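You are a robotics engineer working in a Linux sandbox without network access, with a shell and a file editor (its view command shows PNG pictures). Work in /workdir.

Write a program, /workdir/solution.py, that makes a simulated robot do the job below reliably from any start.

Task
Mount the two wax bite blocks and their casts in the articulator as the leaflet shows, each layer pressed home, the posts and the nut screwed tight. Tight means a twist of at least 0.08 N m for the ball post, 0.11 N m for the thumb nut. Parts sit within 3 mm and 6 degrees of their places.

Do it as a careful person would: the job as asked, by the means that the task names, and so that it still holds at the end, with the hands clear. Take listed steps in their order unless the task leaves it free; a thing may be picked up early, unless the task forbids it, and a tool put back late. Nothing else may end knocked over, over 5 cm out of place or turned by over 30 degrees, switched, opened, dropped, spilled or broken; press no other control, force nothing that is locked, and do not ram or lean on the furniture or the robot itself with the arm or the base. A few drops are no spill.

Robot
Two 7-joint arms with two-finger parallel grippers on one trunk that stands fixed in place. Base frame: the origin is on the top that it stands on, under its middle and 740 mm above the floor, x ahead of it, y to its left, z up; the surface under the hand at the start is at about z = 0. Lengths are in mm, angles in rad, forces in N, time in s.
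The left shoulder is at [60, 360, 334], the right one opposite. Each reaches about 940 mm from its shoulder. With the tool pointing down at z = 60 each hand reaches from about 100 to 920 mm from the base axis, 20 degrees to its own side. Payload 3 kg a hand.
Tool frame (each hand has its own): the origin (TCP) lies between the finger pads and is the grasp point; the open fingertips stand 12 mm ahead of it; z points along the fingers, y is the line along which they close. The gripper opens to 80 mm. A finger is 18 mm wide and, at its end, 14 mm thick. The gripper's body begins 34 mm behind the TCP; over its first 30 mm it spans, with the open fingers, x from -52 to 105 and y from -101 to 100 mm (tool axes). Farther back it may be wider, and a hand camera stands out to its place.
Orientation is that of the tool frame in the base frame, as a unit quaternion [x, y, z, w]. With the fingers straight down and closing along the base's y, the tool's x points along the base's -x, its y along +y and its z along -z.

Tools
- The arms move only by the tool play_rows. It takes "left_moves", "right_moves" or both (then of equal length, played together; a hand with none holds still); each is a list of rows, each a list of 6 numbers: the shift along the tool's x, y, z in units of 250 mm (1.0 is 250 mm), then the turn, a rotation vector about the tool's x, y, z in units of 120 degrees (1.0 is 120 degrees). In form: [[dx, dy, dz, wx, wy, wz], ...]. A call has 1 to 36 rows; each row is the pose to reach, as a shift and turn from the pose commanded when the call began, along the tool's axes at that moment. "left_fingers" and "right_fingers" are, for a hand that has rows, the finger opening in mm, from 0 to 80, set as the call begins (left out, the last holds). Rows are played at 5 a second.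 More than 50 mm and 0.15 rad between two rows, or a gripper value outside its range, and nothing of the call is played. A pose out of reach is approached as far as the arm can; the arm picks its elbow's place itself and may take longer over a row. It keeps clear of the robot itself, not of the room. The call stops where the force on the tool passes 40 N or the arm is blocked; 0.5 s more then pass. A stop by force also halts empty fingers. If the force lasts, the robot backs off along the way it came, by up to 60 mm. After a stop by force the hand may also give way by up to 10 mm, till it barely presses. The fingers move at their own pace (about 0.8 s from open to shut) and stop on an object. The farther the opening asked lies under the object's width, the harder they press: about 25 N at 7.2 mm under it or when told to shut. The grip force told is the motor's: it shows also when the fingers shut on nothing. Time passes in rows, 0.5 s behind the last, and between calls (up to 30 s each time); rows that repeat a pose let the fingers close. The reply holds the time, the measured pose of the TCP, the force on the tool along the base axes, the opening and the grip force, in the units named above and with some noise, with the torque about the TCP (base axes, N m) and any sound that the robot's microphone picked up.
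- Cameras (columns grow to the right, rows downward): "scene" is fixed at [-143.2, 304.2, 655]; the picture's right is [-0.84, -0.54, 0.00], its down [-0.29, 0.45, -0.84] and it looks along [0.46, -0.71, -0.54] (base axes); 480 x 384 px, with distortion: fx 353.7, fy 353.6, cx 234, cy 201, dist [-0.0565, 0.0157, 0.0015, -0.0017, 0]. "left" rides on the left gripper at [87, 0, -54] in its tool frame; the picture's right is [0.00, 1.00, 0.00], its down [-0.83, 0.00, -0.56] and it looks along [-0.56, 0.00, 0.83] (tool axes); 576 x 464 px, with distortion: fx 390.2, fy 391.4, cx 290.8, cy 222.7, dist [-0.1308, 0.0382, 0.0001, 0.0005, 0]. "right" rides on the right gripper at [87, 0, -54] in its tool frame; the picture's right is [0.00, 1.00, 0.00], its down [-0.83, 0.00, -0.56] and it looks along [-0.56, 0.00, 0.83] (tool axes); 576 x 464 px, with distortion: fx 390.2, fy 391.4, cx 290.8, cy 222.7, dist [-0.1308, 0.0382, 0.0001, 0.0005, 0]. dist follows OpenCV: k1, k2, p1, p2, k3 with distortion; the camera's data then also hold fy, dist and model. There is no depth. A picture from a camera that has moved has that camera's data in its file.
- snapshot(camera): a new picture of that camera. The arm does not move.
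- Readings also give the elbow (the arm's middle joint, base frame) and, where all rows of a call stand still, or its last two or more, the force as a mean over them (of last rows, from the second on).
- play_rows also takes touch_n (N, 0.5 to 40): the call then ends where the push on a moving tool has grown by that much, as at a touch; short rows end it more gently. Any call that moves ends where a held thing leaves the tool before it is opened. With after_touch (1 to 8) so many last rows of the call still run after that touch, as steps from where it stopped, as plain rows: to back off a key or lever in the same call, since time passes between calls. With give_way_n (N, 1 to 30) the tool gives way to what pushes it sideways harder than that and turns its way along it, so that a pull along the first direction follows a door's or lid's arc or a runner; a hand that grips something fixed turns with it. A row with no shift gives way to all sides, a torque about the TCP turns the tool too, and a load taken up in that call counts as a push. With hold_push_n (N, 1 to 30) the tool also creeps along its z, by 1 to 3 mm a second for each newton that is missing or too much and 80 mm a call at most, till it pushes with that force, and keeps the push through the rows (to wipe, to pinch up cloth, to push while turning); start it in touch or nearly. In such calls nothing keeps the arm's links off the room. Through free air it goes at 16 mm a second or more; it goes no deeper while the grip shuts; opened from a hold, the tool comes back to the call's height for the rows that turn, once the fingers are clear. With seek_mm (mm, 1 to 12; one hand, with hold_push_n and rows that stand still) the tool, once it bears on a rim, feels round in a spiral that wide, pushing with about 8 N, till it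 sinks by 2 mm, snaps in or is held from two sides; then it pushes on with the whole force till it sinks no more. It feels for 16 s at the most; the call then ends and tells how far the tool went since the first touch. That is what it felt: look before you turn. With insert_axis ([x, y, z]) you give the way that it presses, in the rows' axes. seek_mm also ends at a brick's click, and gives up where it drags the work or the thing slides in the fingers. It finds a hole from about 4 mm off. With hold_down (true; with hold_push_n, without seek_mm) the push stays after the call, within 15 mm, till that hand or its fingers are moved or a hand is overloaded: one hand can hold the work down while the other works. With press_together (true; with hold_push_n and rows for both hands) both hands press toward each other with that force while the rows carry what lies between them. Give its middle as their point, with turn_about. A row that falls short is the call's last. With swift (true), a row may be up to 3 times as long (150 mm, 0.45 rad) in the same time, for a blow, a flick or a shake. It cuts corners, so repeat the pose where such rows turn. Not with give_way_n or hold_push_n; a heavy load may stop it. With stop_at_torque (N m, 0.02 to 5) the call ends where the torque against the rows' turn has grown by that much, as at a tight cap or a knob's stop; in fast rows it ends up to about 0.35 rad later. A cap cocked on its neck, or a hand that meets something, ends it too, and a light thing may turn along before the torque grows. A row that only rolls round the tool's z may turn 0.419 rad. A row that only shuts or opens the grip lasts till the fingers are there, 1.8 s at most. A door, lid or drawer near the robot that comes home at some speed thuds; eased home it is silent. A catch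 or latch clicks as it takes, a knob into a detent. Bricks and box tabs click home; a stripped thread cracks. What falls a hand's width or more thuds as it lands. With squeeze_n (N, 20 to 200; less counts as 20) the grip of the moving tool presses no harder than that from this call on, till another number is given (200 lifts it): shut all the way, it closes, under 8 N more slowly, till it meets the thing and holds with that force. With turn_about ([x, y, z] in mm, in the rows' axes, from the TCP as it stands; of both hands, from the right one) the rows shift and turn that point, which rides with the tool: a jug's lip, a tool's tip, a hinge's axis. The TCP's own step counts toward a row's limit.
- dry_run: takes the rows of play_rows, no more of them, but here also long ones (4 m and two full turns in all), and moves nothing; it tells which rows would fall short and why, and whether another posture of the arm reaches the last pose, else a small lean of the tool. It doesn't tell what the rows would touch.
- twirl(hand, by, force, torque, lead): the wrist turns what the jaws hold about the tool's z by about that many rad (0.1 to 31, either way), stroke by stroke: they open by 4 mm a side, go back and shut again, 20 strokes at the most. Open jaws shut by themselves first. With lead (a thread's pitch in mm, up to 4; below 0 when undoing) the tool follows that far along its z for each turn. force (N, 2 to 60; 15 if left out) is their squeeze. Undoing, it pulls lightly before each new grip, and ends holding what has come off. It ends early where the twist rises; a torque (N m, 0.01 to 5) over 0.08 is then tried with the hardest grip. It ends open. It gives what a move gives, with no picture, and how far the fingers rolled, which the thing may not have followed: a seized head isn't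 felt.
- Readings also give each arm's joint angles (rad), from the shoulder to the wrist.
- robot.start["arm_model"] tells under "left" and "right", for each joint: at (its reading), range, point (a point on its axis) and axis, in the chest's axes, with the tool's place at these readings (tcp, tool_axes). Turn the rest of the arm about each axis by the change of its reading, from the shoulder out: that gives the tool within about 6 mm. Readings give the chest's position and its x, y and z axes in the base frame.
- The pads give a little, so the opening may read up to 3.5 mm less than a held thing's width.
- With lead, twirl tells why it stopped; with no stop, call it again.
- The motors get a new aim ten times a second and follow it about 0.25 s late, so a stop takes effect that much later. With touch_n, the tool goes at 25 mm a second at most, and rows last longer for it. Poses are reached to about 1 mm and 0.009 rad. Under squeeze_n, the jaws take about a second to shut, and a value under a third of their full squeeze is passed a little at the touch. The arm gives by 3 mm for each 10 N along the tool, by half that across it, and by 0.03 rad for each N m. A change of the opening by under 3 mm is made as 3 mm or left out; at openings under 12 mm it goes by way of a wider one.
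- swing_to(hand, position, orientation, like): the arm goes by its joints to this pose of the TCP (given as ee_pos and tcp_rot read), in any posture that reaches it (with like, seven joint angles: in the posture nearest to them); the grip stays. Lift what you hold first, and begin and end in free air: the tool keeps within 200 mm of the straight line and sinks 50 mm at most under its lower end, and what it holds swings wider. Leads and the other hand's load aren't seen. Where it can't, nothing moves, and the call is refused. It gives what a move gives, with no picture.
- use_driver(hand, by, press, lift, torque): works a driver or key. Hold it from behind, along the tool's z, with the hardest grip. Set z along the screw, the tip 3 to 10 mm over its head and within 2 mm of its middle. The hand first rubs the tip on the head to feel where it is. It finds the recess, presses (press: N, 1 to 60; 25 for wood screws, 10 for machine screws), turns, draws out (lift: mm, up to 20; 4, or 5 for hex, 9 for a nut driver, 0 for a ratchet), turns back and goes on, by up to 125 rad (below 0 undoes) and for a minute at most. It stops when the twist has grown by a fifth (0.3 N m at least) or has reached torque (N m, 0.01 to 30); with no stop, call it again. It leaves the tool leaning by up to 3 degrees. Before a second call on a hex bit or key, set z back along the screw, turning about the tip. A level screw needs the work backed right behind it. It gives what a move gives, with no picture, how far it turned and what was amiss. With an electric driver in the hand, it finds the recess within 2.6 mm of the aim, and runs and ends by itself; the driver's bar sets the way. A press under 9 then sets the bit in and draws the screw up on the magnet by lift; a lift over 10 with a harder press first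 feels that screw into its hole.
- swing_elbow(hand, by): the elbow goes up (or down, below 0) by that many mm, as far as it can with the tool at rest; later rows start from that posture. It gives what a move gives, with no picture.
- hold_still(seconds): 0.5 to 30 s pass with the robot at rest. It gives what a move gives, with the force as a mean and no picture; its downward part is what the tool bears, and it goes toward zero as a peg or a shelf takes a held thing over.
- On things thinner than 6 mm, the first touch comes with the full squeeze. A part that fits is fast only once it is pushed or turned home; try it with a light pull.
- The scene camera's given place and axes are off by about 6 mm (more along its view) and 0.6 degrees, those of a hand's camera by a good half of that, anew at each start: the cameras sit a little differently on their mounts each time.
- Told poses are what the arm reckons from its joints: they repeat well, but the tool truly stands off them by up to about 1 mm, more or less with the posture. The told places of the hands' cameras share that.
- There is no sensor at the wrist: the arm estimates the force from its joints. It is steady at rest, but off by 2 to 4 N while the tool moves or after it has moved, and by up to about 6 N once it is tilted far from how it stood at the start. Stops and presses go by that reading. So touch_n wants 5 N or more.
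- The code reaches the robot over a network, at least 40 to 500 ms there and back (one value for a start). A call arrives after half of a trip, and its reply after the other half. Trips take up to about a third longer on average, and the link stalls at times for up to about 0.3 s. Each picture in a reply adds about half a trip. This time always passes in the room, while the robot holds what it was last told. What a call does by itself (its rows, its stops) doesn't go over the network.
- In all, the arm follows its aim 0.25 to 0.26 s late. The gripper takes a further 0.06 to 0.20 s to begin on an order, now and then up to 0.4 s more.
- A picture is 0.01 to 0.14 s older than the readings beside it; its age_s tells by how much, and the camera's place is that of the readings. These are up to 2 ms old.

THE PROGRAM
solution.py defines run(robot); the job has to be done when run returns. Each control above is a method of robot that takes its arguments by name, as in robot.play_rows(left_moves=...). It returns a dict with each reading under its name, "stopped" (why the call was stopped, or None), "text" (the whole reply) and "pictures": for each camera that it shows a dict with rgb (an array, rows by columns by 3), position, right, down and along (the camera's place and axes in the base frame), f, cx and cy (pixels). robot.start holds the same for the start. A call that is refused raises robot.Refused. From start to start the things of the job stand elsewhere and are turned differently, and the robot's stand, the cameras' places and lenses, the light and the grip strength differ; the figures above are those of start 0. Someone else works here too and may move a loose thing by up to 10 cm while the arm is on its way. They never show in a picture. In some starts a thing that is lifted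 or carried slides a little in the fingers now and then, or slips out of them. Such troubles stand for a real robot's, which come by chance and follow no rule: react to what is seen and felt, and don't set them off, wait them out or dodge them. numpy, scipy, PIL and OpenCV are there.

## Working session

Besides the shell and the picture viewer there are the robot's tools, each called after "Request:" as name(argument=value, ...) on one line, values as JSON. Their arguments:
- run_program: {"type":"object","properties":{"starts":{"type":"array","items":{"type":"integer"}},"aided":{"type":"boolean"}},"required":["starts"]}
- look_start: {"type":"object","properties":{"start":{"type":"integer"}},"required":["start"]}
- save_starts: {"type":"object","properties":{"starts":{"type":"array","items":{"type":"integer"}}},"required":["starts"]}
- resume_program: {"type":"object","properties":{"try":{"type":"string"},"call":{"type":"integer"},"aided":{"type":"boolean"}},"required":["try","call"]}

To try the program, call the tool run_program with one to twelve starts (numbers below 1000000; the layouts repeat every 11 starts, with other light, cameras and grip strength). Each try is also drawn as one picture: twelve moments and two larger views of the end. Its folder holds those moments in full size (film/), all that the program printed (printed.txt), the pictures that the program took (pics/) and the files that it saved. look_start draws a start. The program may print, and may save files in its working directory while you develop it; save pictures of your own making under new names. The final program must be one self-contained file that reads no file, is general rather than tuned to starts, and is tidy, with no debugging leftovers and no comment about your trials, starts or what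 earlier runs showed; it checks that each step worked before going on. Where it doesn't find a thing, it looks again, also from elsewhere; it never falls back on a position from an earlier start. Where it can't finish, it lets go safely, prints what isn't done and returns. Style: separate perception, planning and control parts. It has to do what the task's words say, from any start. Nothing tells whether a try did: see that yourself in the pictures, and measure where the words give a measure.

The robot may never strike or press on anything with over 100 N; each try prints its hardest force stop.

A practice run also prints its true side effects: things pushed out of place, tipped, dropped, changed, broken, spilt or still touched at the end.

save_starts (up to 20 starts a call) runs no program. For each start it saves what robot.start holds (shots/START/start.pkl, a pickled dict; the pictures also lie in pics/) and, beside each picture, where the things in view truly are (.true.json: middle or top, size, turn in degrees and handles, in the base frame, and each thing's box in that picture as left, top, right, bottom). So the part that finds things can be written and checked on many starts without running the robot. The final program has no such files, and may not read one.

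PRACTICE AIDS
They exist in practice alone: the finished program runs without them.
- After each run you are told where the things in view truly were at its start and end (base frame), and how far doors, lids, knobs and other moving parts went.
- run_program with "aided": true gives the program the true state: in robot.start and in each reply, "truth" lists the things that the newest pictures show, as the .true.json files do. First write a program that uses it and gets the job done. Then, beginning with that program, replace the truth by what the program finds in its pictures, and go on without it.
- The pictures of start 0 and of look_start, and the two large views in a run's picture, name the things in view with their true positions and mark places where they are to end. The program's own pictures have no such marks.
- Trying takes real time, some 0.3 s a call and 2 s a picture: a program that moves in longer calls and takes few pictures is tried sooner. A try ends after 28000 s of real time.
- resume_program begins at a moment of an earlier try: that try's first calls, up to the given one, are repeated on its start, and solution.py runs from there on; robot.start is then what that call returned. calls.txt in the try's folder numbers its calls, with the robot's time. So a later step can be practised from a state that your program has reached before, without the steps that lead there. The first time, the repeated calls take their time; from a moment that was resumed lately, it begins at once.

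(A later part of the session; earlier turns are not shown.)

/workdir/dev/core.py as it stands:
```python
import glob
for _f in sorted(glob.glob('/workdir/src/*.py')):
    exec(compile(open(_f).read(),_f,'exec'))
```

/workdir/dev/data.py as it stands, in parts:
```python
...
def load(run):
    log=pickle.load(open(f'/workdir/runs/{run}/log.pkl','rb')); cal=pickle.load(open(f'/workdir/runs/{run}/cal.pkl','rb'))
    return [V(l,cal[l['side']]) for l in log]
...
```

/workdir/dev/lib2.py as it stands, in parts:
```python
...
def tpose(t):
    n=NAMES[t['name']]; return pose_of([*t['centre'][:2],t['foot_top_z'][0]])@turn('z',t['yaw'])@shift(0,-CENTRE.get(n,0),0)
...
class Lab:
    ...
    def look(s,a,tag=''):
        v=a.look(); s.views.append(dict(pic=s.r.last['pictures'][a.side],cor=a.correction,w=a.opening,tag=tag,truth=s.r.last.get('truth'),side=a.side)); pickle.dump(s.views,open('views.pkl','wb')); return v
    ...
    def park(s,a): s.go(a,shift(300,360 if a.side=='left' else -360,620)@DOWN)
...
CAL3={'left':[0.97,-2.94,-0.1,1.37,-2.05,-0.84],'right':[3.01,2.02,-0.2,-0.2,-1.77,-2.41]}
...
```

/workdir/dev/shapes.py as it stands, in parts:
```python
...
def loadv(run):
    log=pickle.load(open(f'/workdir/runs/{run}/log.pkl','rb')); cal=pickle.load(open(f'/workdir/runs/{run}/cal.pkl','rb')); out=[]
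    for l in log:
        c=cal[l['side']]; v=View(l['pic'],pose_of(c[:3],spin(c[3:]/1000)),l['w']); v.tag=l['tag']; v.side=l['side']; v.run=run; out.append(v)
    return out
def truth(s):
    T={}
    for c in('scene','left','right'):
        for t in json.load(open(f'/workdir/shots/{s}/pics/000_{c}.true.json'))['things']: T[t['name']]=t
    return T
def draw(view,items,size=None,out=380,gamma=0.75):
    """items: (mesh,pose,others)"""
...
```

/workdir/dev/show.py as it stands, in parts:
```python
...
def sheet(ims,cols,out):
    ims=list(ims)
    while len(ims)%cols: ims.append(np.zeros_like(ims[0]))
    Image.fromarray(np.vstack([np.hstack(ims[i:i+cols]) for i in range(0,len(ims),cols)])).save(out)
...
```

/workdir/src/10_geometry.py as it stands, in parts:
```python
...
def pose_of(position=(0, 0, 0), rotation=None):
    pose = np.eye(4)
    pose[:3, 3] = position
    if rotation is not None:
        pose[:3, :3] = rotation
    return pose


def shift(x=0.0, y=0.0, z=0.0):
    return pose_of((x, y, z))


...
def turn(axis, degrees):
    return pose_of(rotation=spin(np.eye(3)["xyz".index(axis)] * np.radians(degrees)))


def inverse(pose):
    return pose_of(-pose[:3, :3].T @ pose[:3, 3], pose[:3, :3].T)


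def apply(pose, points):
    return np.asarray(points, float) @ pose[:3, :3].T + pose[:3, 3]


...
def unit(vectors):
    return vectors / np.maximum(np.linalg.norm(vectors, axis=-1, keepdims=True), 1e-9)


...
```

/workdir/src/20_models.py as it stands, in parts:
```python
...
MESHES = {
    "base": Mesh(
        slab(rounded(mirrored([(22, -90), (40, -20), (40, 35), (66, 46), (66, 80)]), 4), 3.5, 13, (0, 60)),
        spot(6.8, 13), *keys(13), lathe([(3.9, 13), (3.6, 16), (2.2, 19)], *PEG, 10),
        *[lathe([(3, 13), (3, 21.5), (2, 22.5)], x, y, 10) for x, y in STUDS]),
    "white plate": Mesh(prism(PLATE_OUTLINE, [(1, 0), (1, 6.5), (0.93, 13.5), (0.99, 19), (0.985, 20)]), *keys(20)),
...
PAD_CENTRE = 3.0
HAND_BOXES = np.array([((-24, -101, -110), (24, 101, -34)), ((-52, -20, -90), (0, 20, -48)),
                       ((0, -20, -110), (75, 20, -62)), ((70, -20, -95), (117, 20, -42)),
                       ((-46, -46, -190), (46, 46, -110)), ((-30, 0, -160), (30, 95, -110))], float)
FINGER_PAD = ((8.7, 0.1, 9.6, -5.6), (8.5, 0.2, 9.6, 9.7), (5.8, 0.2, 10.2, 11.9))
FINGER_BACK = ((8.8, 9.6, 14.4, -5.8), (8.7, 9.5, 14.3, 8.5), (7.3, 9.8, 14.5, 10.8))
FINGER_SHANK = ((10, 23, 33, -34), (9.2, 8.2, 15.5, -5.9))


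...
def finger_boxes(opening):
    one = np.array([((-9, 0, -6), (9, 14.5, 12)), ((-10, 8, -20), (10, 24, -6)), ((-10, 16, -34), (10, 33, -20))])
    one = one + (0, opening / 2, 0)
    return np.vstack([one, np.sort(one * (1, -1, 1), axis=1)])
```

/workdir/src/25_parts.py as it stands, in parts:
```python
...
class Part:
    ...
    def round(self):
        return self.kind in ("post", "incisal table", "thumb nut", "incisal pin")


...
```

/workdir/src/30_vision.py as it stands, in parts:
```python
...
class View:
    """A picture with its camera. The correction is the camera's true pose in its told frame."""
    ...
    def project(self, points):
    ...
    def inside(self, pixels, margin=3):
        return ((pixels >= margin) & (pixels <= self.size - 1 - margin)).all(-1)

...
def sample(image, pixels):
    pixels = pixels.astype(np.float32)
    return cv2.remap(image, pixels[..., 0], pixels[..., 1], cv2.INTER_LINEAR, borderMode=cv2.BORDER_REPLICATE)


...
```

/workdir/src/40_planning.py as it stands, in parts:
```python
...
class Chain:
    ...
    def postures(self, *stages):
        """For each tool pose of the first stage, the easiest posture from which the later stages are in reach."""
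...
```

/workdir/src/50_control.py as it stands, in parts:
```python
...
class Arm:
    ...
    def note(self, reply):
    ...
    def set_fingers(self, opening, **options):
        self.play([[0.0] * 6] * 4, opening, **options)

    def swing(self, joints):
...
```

View /workdir/start0/pics/000_scene.png

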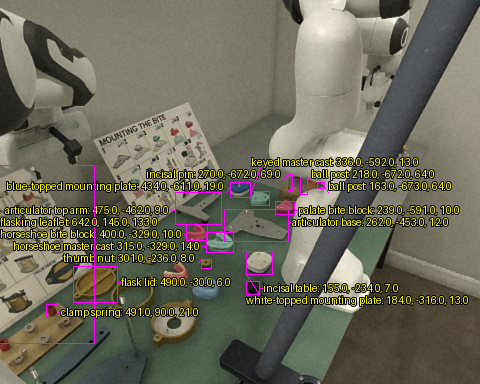

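```bash
cd /workdir; ls runs runs/011_start3 runs/011_start3/film pics | head -80; cat dev/show.py dev/layouts.py; sed -n 1,120p dev/shapes.py | head -60; python3 -c "
import json; d=json.load(open('shots/3/pics/000_left.true.json')); print(json.dumps(d)[:2500])"
```

```text
pics:

runs:
002_start1
003_start1
004_start8
005_start3
006_start3
007_start7
008_start3
009_start3
010_start3
011_start3
012_start3
013_start3

runs/011_start3:
calls.txt
film
film.png
pics
printed.txt
solution.py
views.pkl

runs/011_start3/film:
00_0s.png
01_11s.png
02_23s.png
03_39s.png
04_58s.png
05_69s.png
06_86s.png
07_97s.png
08_116s.png
09_139s.png
10_157s.png
11_176s.png
import pickle,sys,numpy as np,cv2
from PIL import Image
def crop(l,c,size):
    p=l['pic']; d=np.array(c)-p['position']; z=d@p['along']
    u=d@p['right']/z*p['f']+p['cx']; v=d@p['down']/z*p['f']+p['cy']; r=size/2/z*p['f']
    s=380/(2*r)
    M=np.array([[-s,0,190+s*u],[0,-s,190+s*v]])
    return cv2.warpAffine(p['rgb'],M,(380,380),flags=cv2.INTER_CUBIC)
def sheet(ims,cols,out):
    ims=list(ims)
    while len(ims)%cols: ims.append(np.zeros_like(ims[0]))
    Image.fromarray(np.vstack([np.hstack(ims[i:i+cols]) for i in range(0,len(ims),cols)])).save(out)
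if __name__=='__main__':
    log=pickle.load(open('runs/006_start3/log.pkl','rb'))
    ims=[]
    for n,c,s in(('white-topped mounting plate',[158,-108,13],100),('horseshoe master cast',[320,-16,14],100),('horseshoe bite block',[461,-2,10],90)):
        L=[(i,l) for i,l in enumerate(log) if l['tag']==n]
        print(n,[(i,np.round(l['pic']['along'],1).tolist()) for i,l in L])
        ims+=[crop(l,c,s) for i,l in (L[:1]+L[-4:])]
    sheet(ims,5,'/tmp/a.png')
import json,numpy as np
NAMES={'articulator base':'base','articulator top arm':'top arm','incisal pin':'incisal pin','white-topped mounting plate':'white plate','horseshoe master cast':'horseshoe cast','horseshoe bite block':'horseshoe block','palate bite block':'palate block','keyed master cast':'keyed cast','blue-topped mounting plate':'blue plate','incisal table':'incisal table','thumb nut':'thumb nut','post holder':'rack','ball post':'post','bite leaflet':'leaflet'}
def things(s):
    T={}
    for c in('scene','left','right'):
        for t in json.load(open(f'/workdir/shots/{s}/pics/000_{c}.true.json'))['things']:
            T[(t['name'],tuple(t['centre']))]=t
    return list(T.values())
if __name__=='__main__':
    for s in range(11):
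        print(s,'; '.join(f"{NAMES[t['name']]} {t['centre'][0]:.0f},{t['centre'][1]:.0f},{t['yaw']:.0f}" for t in sorted(things(s),key=lambda t:t['name']) if t['name'] in NAMES))
import sys; sys.path.insert(0,'/workdir/dev')
from core import *
import pickle,json,os
from show import sheet
np.set_printoptions(precision=2,suppress=True,linewidth=200)
def loadv(run):
    log=pickle.load(open(f'/workdir/runs/{run}/log.pkl','rb')); cal=pickle.load(open(f'/workdir/runs/{run}/cal.pkl','rb')); out=[]
    for l in log:
        c=cal[l['side']]; v=View(l['pic'],pose_of(c[:3],spin(c[3:]/1000)),l['w']); v.tag=l['tag']; v.side=l['side']; v.run=run; out.append(v)
    return out
def truth(s):
    T={}
    for c in('scene','left','right'):
        for t in json.load(open(f'/workdir/shots/{s}/pics/000_{c}.true.json'))['things']: T[t['name']]=t
    return T
def draw(view,items,size=None,out=380,gamma=0.75):
    """items: (mesh,pose,others)"""
    L=[outline(view,m,p,o,1.5) for m,p,o in items]; px=np.vstack([l.pixels for l in L])
    if len(px)==0: return np.zeros((out,out,3),np.uint8)
    c=(px.min(0)+px.max(0))/2; r=(px.max(0)-px.min(0)).max()/2*1.15+4 if size is None else size; s=out/2/r
    M=np.array([[-s,0,out/2+s*c[0]],[0,-s,out/2+s*c[1]]])
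    im=cv2.warpAffine((255*(view.rgb/255)**gamma).astype(np.uint8),M,(out,out),flags=cv2.INTER_CUBIC)
    for q in px@M[:,:2].T+M[:,2]:
        x,y=np.rint(q).astype(int)
        if 0<=x<out and 0<=y<out: im[y,x]=(255,255,0)
    return im
def flat(P): return np.concatenate([np.ravel(v) for v in P.values()]).astype(float)
def unflat(P,x):
    o={};i=0
    for k,v in P.items():
        v=np.array(v,float); o[k]=x[i:i+v.size].reshape(v.shape); i+=v.size
    return o
def fit_shape(build,P,groups,prior=2.0,widths=(4,3,3,2,2,1.5,1.5,1,1,1,1),posesd=(5,5,0.4,.02,.02,5),viewsd=0.12,fixed=()):
    """groups: list of dict(views,pose,others(view))"""
    x0=flat(P); x=x0.copy(); n=len(x)
    sd=flat({k:np.full(np.shape(v),1e-3 if k in fixed else prior) for k,v in P.items()})
    steps=[np.zeros(6) for g in groups]
    for w in widths:
        M=build(unflat(P,x)); dV=np.stack([(build(unflat(P,x+0.01*e)).points-M.points)/0.01 for e in np.eye(n)],-1)
        N=n+6*len(groups); H=np.zeros((N,N)); b=np.zeros(N); sup=[]
        for gi,g in enumerate(groups):
            T=g['pose']@nudge(steps[gi])
            for v in g['views']:
                Tv=g['at'](v)@T if 'at' in g else T
                ln=outline(v,M,Tv,g['others'](v) if 'others' in g else [],3.0)
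                if len(ln.points)<5: continue
                G=np.stack([((v.project(apply(Tv,ln.points+0.01*e))-ln.pixels)*ln.normals).sum(1)/0.01 for e in np.eye(3)],1)
                dX=dV[ln.edges[:,0]]*(1-ln.shares[:,:,None])+dV[ln.edges[:,1]]*ln.shares[:,:,None]
                J=np.zeros((len(G),N)); J[:,:n]=np.einsum('ik,ikn->in',G,dX)
                J[:,n+6*gi:n+6*gi+6]=np.c_[G,np.cross(ln.points,G)*np.pi/180]
                off,wt=edge_peaks(edge_profiles(v,ln.pixels,ln.normals,12))
                m=wt*np.exp(-0.5*(off/w)**2); f=m.sum(1); t=(m*off).sum(1)/np.maximum(f,1e-9); tr=f/(f+0.25)/(w*0.6)**2/3
                Jv=G*viewsd; A=np.linalg.inv(Jv.T@(Jv*tr[:,None])+np.eye(3)); B=J.T@(Jv*tr[:,None])
                H+=J.T@(J*tr[:,None])-B@A@B.T; b+=J.T@(tr*t)-B@A@(Jv.T@(tr*t)); sup.append((wt*(np.abs(off)<1.5)).max(1).mean())
        pr=1/np.r_[sd,np.concatenate([g.get('sd',posesd) for g in groups])]**2
        d=np.linalg.solve(H+np.diag(pr),b-pr*np.r_[x-x0,np.concatenate(steps)]); x+=d[:n]
        for gi in range(len(groups)): steps[gi]+=d[n+6*gi:n+6*gi+6]
    print('support',np.mean(sup).round(2),'steps',[s.round(1).tolist() for s in steps])
    for g,s in zip(groups,steps): g['pose']=g['pose']@nudge(s)
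    return unflat(P,x)
{"time_s": 0.0, "things": [{"name": "articulator base", "centre": [302.0, -163.0, 12.0], "size": [132.0, 170.0, 23.0], "yaw": -96.0, "tilt": 0, "foot_top_z": [0.0, 23.0]}, {"name": "articulator top arm", "centre": [475.0, -162.0, 9.0], "size": [124.0, 157.0, 17.0], "yaw": 0.0, "tilt": 0, "foot_top_z": [0.0, 17.0], "box": [243, -34, 286, 17]}, {"name": "incisal pin", "centre": [346.0, -383.0, 69.0], "size": [14.0, 14.0, 127.0], "yaw": -81.0, "tilt": 3, "foot_top_z": [6.0, 133.0]}, {"name": "white-topped mounting plate", "centre": [158.0, -108.0, 13.0], "size": [70.0, 58.0, 25.0], "yaw": -81.0, "tilt": 0, "foot_top_z": [0.0, 25.0]}, {"name": "horseshoe master cast", "centre": [320.0, -16.0, 14.0], "size": [72.0, 70.0, 28.0], "yaw": -98.0, "tilt": 0, "foot_top_z": [0.0, 28.0]}, {"name": "horseshoe bite block", "centre": [461.0, -2.0, 10.0], "size": [65.0, 51.0, 21.0], "yaw": -78.0, "tilt": 0, "foot_top_z": [0.0, 21.0]}, {"name": "palate bite block", "centre": [212.0, -298.0, 10.0], "size": [65.0, 51.0, 21.0], "yaw": -100.0, "tilt": 0, "foot_top_z": [0.0, 21.0]}, {"name": "keyed master cast", "centre": [343.0, -299.0, 13.0], "size": [66.0, 59.0, 26.0], "yaw": -88.0, "tilt": 0, "foot_top_z": [0.0, 26.0]}, {"name": "blue-topped mounting plate", "centre": [477.0, -305.0, 19.0], "size": [70.0, 58.0, 37.0], "yaw": -71.0, "tilt": 0, "foot_top_z": [0.0, 37.0], "box": [-6, -25, 64, -6]}, {"name": "ball post", "centre": [241.0, -399.0, 64.0], "size": [18.0, 18.0, 116.0], "yaw": 99.0, "tilt": 0, "foot_top_z": [6.0, 122.0]}, {"name": "ball post", "centre": [295.0, -390.0, 64.0], "size": [18.0, 18.0, 116.0], "yaw": 99.0, "tilt": 0, "foot_top_z": [6.0, 122.0]}, {"name": "incisal table", "centre": [138.0, 9.0, 7.0], "size": [32.0, 32.0, 13.0], "yaw": 115.0, "tilt":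 0, "foot_top_z": [0.0, 13.0]}, {"name": "thumb nut", "centre": [430.0, 64.0, 8.0], "size": [26.0, 26.0, 15.0], "yaw": 90.0, "tilt": 0, "foot_top_z": [0.0, 15.0]}, {"name": "post holder", "centre": [295.0, -390.0, 17.0], "size": [44.0, 156.0, 34.0], "yaw": -81.0, "tilt": 0, "foot_top_z": [0.0, 34.0]}, {"name": "bite leaflet", "centre": [642.0, -160.0, 133.0], "size": [420.0, 193.0, 265.0], "yaw": -90.0, "tilt": 0, "foot_top_z": [0.0, 265.0], "box": [-17, 32, 516, 387]}, {"name": "orange towel", "centre": [251.0, -583.0, 18.0], "corners": [[130.0, -623.0, 10.0], [321.0, -685.0, 12.0], [321.0, -507.0, 12.0], [235.0, -440.0, 3.0]], "top_z": 61.0, "own_corners": [[272.0, -569.0, 3.0], [321.0, -685.0, 12.0], [185.0, -6
```

View /workdir/runs/011_start3/film.png

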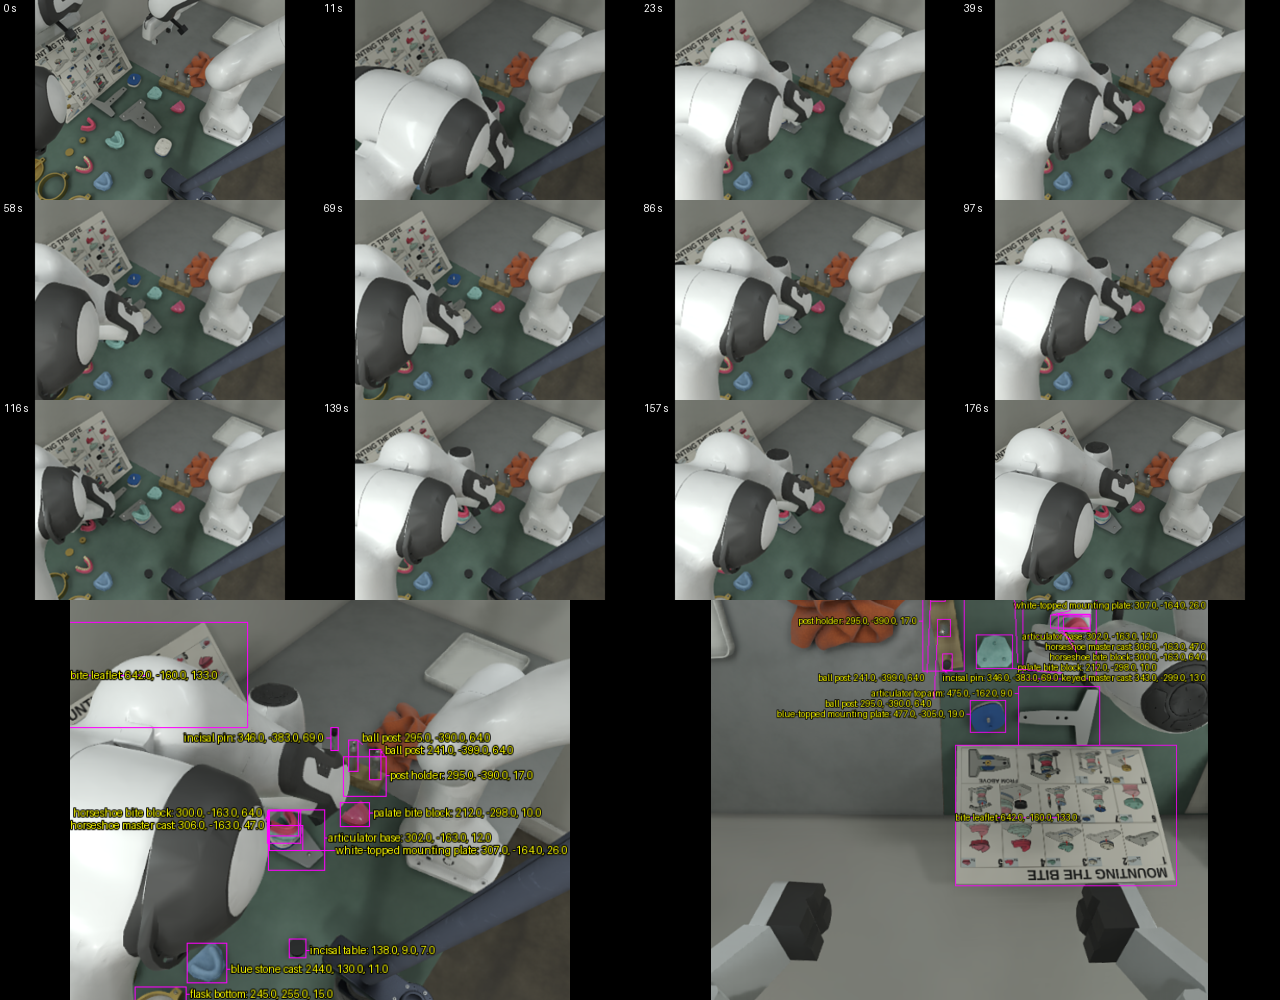

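```bash
cd /workdir; cat runs/011_start3/solution.py; cat solution.py; tail -5 runs/011_start3/calls.txt; ls runs/006_start3 runs/007_start7 runs/004_start8 runs/008_start3
```

```text
import sys; sys.path.insert(0,'/workdir/dev')
from lib2 import *
def run(robot):
    L=Lab(robot,CAL3); l,r=L.arms['left'],L.arms['right']; L.r.snapshot(camera='scene')
    L.park(r); stack=[]
    layer(L,l,'white plate',grip((0,0,13),0,0),75,shift(0,0,13),stack,push=22)
    layer(L,l,'horseshoe cast',grip((0,6,14),90,0),80,shift(0,0,33),stack,push=22)
    layer(L,l,'horseshoe block',grip((21,12,19),90-10,0),26,shift(0,-6,53),stack,push=6,pressat=((0,5,21),90,0,24))
    layer(L,l,'palate block',grip((0,0,14),0,0),72,shift(0,-6,74),stack,push=8,squeeze=20,pressat=((0,5,21),90,0,24))
    layer(L,l,'keyed cast',grip((0,0,17),0,0),75,shift(0,0,88),stack,push=22)
import sys; sys.path.insert(0,'/workdir/dev')
from lib2 import *
def run(robot):
    L=Lab(robot,CAL3); l,r=L.arms['left'],L.arms['right']; l.set_fingers(80); r.note(L.r.last); L.r.snapshot(camera='scene')
    stack=[('white plate',shift(0,0,13)),('horseshoe cast',shift(0,0,33.3)),('horseshoe block',shift(0,-7.4,54.2))]
    B=tpose(L.r.T['base']); TI=(0,-15,15,30,40)
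    n='palate block'; seat=shift(0,-7.4,74.5)
    g=best(L,l,n,tpose(L.r.T[n]),B@seat,[(0,6,13)],(0,180),TI,66,[s[0] for s in stack])
    layer(L,l,n,g,66,seat,stack,push=12,squeeze=20)
    n='keyed cast'; seat=shift(0,0,88)
    g=best(L,l,n,tpose(L.r.T[n]),B@seat,[(0,-1,16)],(0,180),TI,75,[s[0] for s in stack])
    layer(L,l,n,g,75,seat,stack,push=22)
    n='blue plate'; seat=shift(0,0,109.5); L.park(l)
    g=best(L,r,n,tpose(L.r.T[n]),B@seat,[(0,0,14)],(0,90,180,270),TI,80,[s[0] for s in stack])
    layer(L,r,n,g,80,seat,stack,push=22)
116 169.2 s play_rows
117 170.6 s play_rows
118 172.6 s play_rows
119 174.8 s play_rows
120 175.0 s snapshot
runs/004_start8:
calls.txt
film
film.png
pics
printed.txt
solution.py

runs/006_start3:
cal.pkl
calls.txt
film
film.png
log.pkl
pics
printed.txt
solution.py

runs/007_start7:
cal.pkl
calls.txt
film
film.png
log.pkl
pics
printed.txt
solution.py

runs/008_start3:
calls.txt
film
film.png
pics
printed.txt
solution.py
```

```bash
cd /workdir; cat > solution.py <<'EOF'
import sys; sys.path.insert(0,'/workdir/dev')
from lib2 import *
def lookat(eye,target,xhint):
    z=unit(np.array(target,float)-eye); y=np.array(xhint,float); y=unit(y-z*(y@z)); x=np.cross(y,z)
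    return pose_of(eye,np.c_[x,y,z])@inverse(CAMERA_MOUNT)
def run(robot):
    L=Lab(robot,CAL3); l,r=L.arms['left'],L.arms['right']; L.r.snapshot(camera='scene')
    L.park(l); L.park(r)
    c=np.array([380,-180,480.]); out=[]
    first=True
    for yaw,w in((0,80),(90,80),(45,30),(135,30),(180,0),(-90,0)):
        T=shift(*c)@turn('z',yaw)@DOWN
        q,s=r.chain.postures(T)
        if not np.isfinite(s[0]): print('no',yaw); continue
        r.swing(q[0]); r.set_fingers(w)
        if first:
            t=c+(0,0,55); T2=lookat(t+(0,270,-10),t,(0,0,-1)); q,s=l.chain.postures(T2)
            if not np.isfinite(s[0]):
                T2=lookat(t+(0,270,-10),t,(0,0,1)); q,s=l.chain.postures(T2)
            print(s); l.swing(q[0]); first=False
        r.note(L.r.last) if 'right_ee_pos' in L.r.last else None
        v=L.look(l); out.append((r.pose,r.opening,r.joints))
    pickle.dump(out,open('hand.pkl','wb'))
EOF
```

```text
(no output)
```

Request:
run_program(starts=[3], aided=true)

```text
start 3: the program crashed; ended at 10 s after 6 calls; force stops 0; side effects: none; picture: runs/014_start3/film.png
truly, at the start (base frame, mm): articulator base middle [302.0, -163.0, 12.0], turned -96.0 degrees; articulator top arm middle [475.0, -162.0, 9.0], turned 0.0 degrees; incisal pin middle [346.0, -383.0, 69.0], turned -81.0 degrees; white-topped mounting plate middle [158.0, -108.0, 13.0], turned -81.0 degrees; horseshoe master cast middle [320.0, -16.0, 14.0], turned -98.0 degrees; horseshoe bite block middle [461.0, -2.0, 10.0], turned -78.0 degrees; palate bite block middle [212.0, -298.0, 10.0], turned -100.0 degrees; keyed master cast middle [343.0, -299.0, 13.0], turned -88.0 degrees; blue-topped mounting plate middle [477.0, -305.0, 19.0], turned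 -71.0 degrees; ball post middle [241.0, -399.0, 64.0], turned 99.0 degrees; ball post middle [295.0, -390.0, 64.0], turned 99.0 degrees; incisal table middle [138.0, 9.0, 7.0], turned 115.0 degrees; thumb nut middle [430.0, 64.0, 8.0], turned 90.0 degrees; post holder middle [295.0, -390.0, 17.0], turned -81.0 degrees; bite leaflet middle [642.0, -160.0, 133.0], turned -90.0 degrees; orange towel middle [251.0, -583.0, 18.0], its own corners [[272.0, -569.0, 3.0], [321.0, -685.0, 12.0], [185.0, -613.0, 6.0], [235.0, -440.0, 3.0]], 34% lying open
truly, at the end (base frame, mm): articulator base middle [302.0, -163.0, 12.0], turned -96.0 degrees; articulator top arm middle [475.0, -162.0, 9.0], turned 0.0 degrees; incisal pin middle [346.0, -383.0, 69.0], turned -81.0 degrees; white-topped mounting plate middle [158.0, -108.0, 13.0], turned -81.0 degrees; horseshoe master cast middle [320.0, -16.0, 14.0], turned -98.0 degrees; horseshoe bite block middle [461.0, -2.0, 10.0], turned -78.0 degrees; palate bite block middle [212.0, -298.0, 10.0], turned -100.0 degrees; keyed master cast middle [343.0, -299.0, 13.0], turned -88.0 degrees; blue-topped mounting plate middle [477.0, -305.0, 19.0], turned -71.0 degrees; ball post middle [241.0, -399.0, 64.0], turned 99.0 degrees; ball post middle [295.0, -390.0, 64.0], turned 99.0 degrees; incisal table middle [138.0, 9.0, 7.0], turned 115.0 degrees; thumb nut middle [430.0, 64.0, 8.0], turned 90.0 degrees
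  swing dq 1.27 in 3.8s; joints off 0.003; tool off 0.5; plan 0.4s 
  swing dq 1.04 in 2.4s; joints off 0.003; tool off 0.4; plan 0.0s 
[0.5]
Traceback (most recent call last):
  File "solution.py", line 20, in run
    print(s); l.swing(q[0]); first=False
              ~~~~~~~^^^^^^
  File "/workdir/src/50_control.py", line 77, in swing
    raise Setback(f"the {self.side} arm cannot swing there ({refusal})") from None
core.Setback: the left arm cannot swing there (it found no way there; nothing moved)
```

```bash
cd /workdir; python3 - <<'EOF'
s=open('solution.py').read()
a=s.index("        if first:"); b=s.index("        r.note(")
s=s[:a]+'''        if first:
            t=c+(0,0,55)
            for d in (300,340,400):
                for h in ((0,0,-1),(0,0,1),(1,0,0),(-1,0,0)):
                    T2=lookat(t+(0,d,-10),t,h); q,s=l.chain.postures(T2)
                    if np.isfinite(s[0]) and first:
                        try: l.swing(q[0]); first=False; print('ok',d,h)
                        except Setback as e: print(d,h,e)
'''+s[b:]
s=s.replace("380,-180,480.","430,-260,480.")
open('solution.py','w').write(s)
EOF
```

```text
(no output)
```

Request:
run_program(starts=[3], aided=true)

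```text
start 3: the program ran to its end; ended at 42 s after 23 calls; force stops 0; side effects: none; picture: runs/015_start3/film.png
truly, at the start (base frame, mm): articulator base middle [302.0, -163.0, 12.0], turned -96.0 degrees; articulator top arm middle [475.0, -162.0, 9.0], turned 0.0 degrees; incisal pin middle [346.0, -383.0, 69.0], turned -81.0 degrees; white-topped mounting plate middle [158.0, -108.0, 13.0], turned -81.0 degrees; horseshoe master cast middle [320.0, -16.0, 14.0], turned -98.0 degrees; horseshoe bite block middle [461.0, -2.0, 10.0], turned -78.0 degrees; palate bite block middle [212.0, -298.0, 10.0], turned -100.0 degrees; keyed master cast middle [343.0, -299.0, 13.0], turned -88.0 degrees; blue-topped mounting plate middle [477.0, -305.0, 19.0], turned -71.0 degrees; ball post middle [241.0, -399.0, 64.0], turned 99.0 degrees; ball post middle [295.0, -390.0, 64.0], turned 99.0 degrees; incisal table middle [138.0, 9.0, 7.0], turned 115.0 degrees; thumb nut middle [430.0, 64.0, 8.0], turned 90.0 degrees; post holder middle [295.0, -390.0, 17.0], turned -81.0 degrees; bite leaflet middle [642.0, -160.0, 133.0], turned -90.0 degrees; orange towel middle [251.0, -583.0, 18.0], its own corners [[272.0, -569.0, 3.0], [321.0, -685.0, 12.0], [185.0, -613.0, 6.0], [235.0, -440.0, 3.0]], 34% lying open
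truly, at the end (base frame, mm): articulator base middle [302.0, -163.0, 12.0], turned -96.0 degrees; articulator top arm middle [475.0, -162.0, 9.0], turned 0.0 degrees; incisal pin middle [346.0, -383.0, 69.0], turned -81.0 degrees; white-topped mounting plate middle [158.0, -108.0, 13.0], turned -81.0 degrees; horseshoe master cast middle [320.0, -16.0, 14.0], turned -98.0 degrees; horseshoe bite block middle [461.0, -2.0, 10.0], turned -78.0 degrees; palate bite block middle [212.0, -298.0, 10.0], turned -100.0 degrees; keyed master cast middle [343.0, -299.0, 13.0], turned -88.0 degrees; blue-topped mounting plate middle [477.0, -305.0, 19.0], turned -71.0 degrees; ball post middle [241.0, -399.0, 64.0], turned 99.0 degrees; ball post middle [295.0, -390.0, 64.0], turned 99.0 degrees; incisal table middle [138.0, 9.0, 7.0], turned 115.0 degrees; thumb nut middle [430.0, 64.0, 8.0], turned 90.0 degrees
  swing dq 1.27 in 3.8s; joints off 0.003; tool off 0.7; plan 0.4s 
  swing dq 1.04 in 2.5s; joints off 0.004; tool off 0.1; plan 0.0s 
300 (0, 0, -1) the left arm cannot swing there (it found no way there; nothing moved)
ok 300 (0, 0, 1)
```

```bash
cd /workdir; cat > dev/hand.py <<'EOF'
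import sys; sys.path.insert(0,'/workdir/dev')
from shapes import *
V=pickle.load(open('runs/015_start3/views.pkl','rb')); Hs=pickle.load(open('runs/015_start3/hand.pkl','rb')); ims=[]
for l,(T,w,q) in zip(V,Hs):
    v=View(l['pic'],l['cor'],l['w'])
    # rectify onto the plane through the tool axis that faces the camera most
    d=apply(inverse(T),v.camera[:3,3]); ax=0 if abs(d[1])>abs(d[0]) else 1
    s=2.0; u,z=np.meshgrid(np.arange(-140,140,1/s),np.arange(-200,30,1/s)); P=np.zeros(u.shape+(3,)); P[...,ax]=u; P[...,2]=z
    im=sample(v.rgb,v.project(apply(T,P))); im=np.ascontiguousarray((255*(im/255)**0.7).astype(np.uint8))
    def pix(p):
        p=np.array(p,float); k=(0-d[1-ax])/(p[1-ax]-d[1-ax]); r=d+(p-d)*k; return int((r[ax]+140)*s),int((r[2]+200)*s)
    for lo,hi in np.vstack([HAND_BOXES,finger_boxes(w)]):
        C=[[(lo,hi)[b][i] for i,b in enumerate(bits)] for bits in itertools.product((0,1),repeat=3)]
        for i in range(8):
            for j in(1,2,4):
                if not i&j: cv2.line(im,pix(C[i]),pix(C[i|j]),(255,255,0),1)
    cv2.putText(im,f'{d.round()} w{w}',(5,15),0,0.5,(255,0,0)); ims.append(im)
sheet(ims,3,'/tmp/a.png')
EOF
python3 dev/hand.py
```

```text
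(no output)
```

View /tmp/a.png

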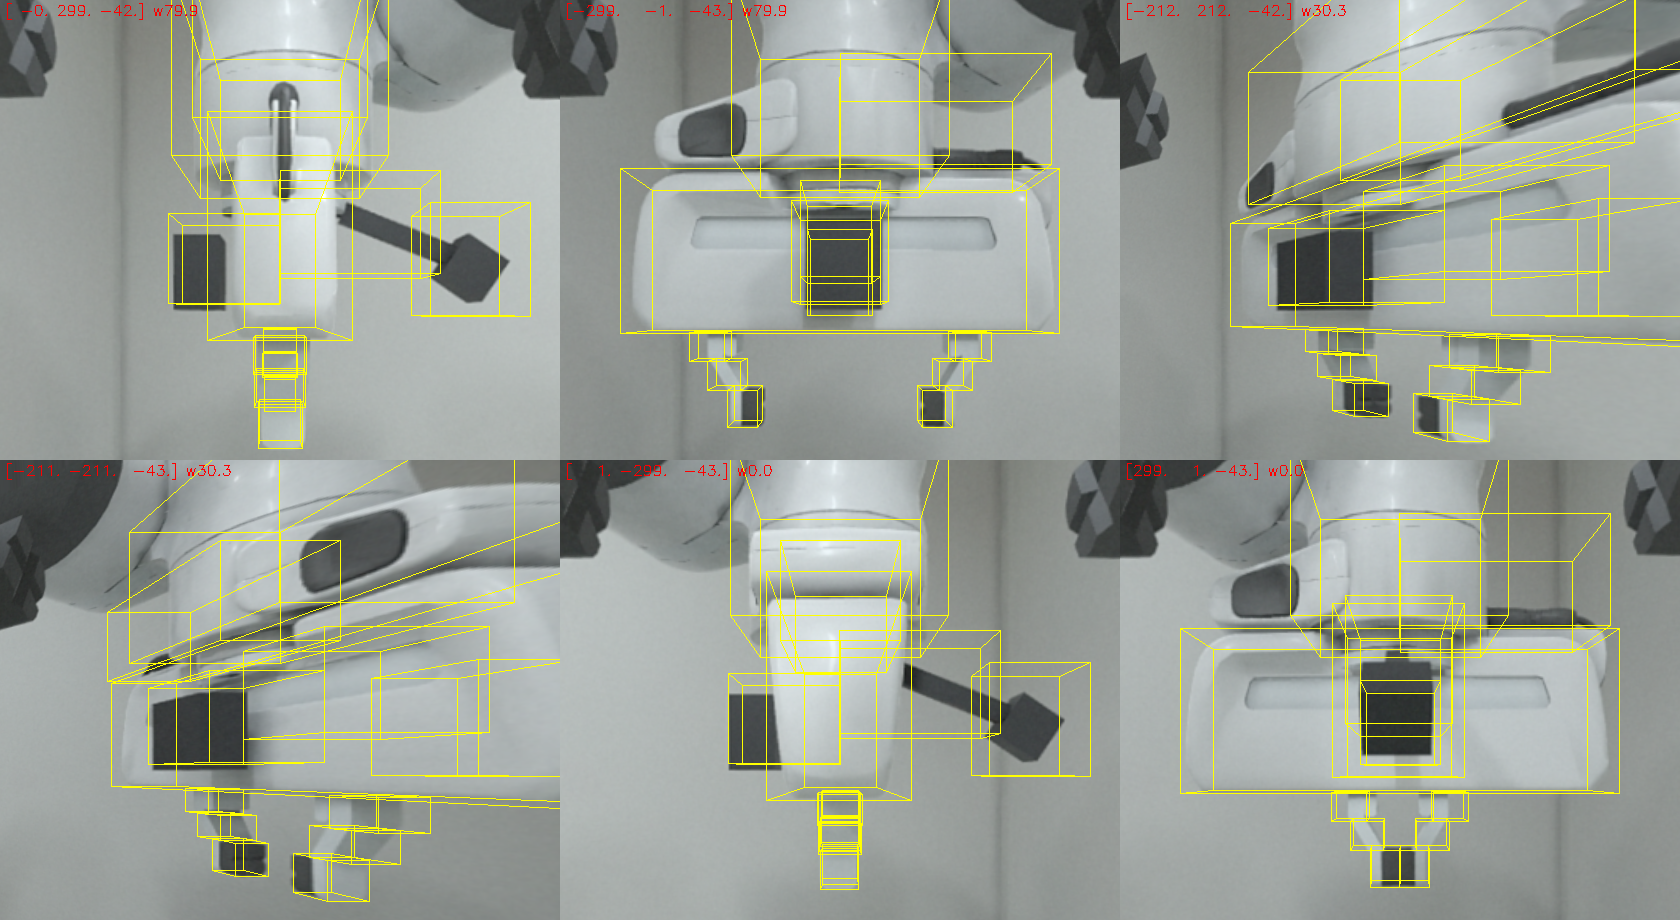

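```bash
cd /workdir; python3 - <<'EOF'
s=open('src/20_models.py').read()
a=s.index("HAND_BOXES ="); b=s.index("FINGER_PAD =")
s=s[:a]+'''HAND_BOXES = np.array([
    ((-19, -100, -60), (19, 100, -35)), ((-25, -102, -112), (25, 102, -60)), ((-31, -45, -112), (31, 45, -60)),
    ((-52, -19, -84), (0, 19, -45)), ((0, -8, -100), (55, 8, -78)), ((55, -8, -90), (80, 8, -66)),
    ((76, -18, -84), (105, 18, -47)), ((100, -18, -76), (114, 18, -58)),
    ((-47, -30, -190), (47, 30, -110)), ((-33, -47, -190), (33, 47, -110)),
    ((-38, -93, -162), (38, 0, -112)), ((-6, 0, -127), (6, 104, -110))], float)
'''+s[b:]
open('src/20_models.py','w').write(s)
EOF
python3 dev/hand.py; cat > /tmp/p.py <<'EOF'
import sys; sys.path.insert(0,'/workdir/dev')
from shapes import *
from lib2 import tpose
ims=[]
for run,s in(('006_start3',3),('007_start7',7)):
    V=loadv(run); T=truth(s); P=tpose(T['palate bite block'])
    for v in V:
        px=v.project(P[:3,3][None]); d=np.linalg.norm(v.camera[:3,3]-P[:3,3])
        if v.inside(px,40)[0] and d<260: ims.append(draw(v,[(MESHES['palate block'],P,[])]))
print(len(ims)); sheet(ims[:12],4,'/tmp/b.png')
EOF
python3 /tmp/p.py
```

```text
2
```

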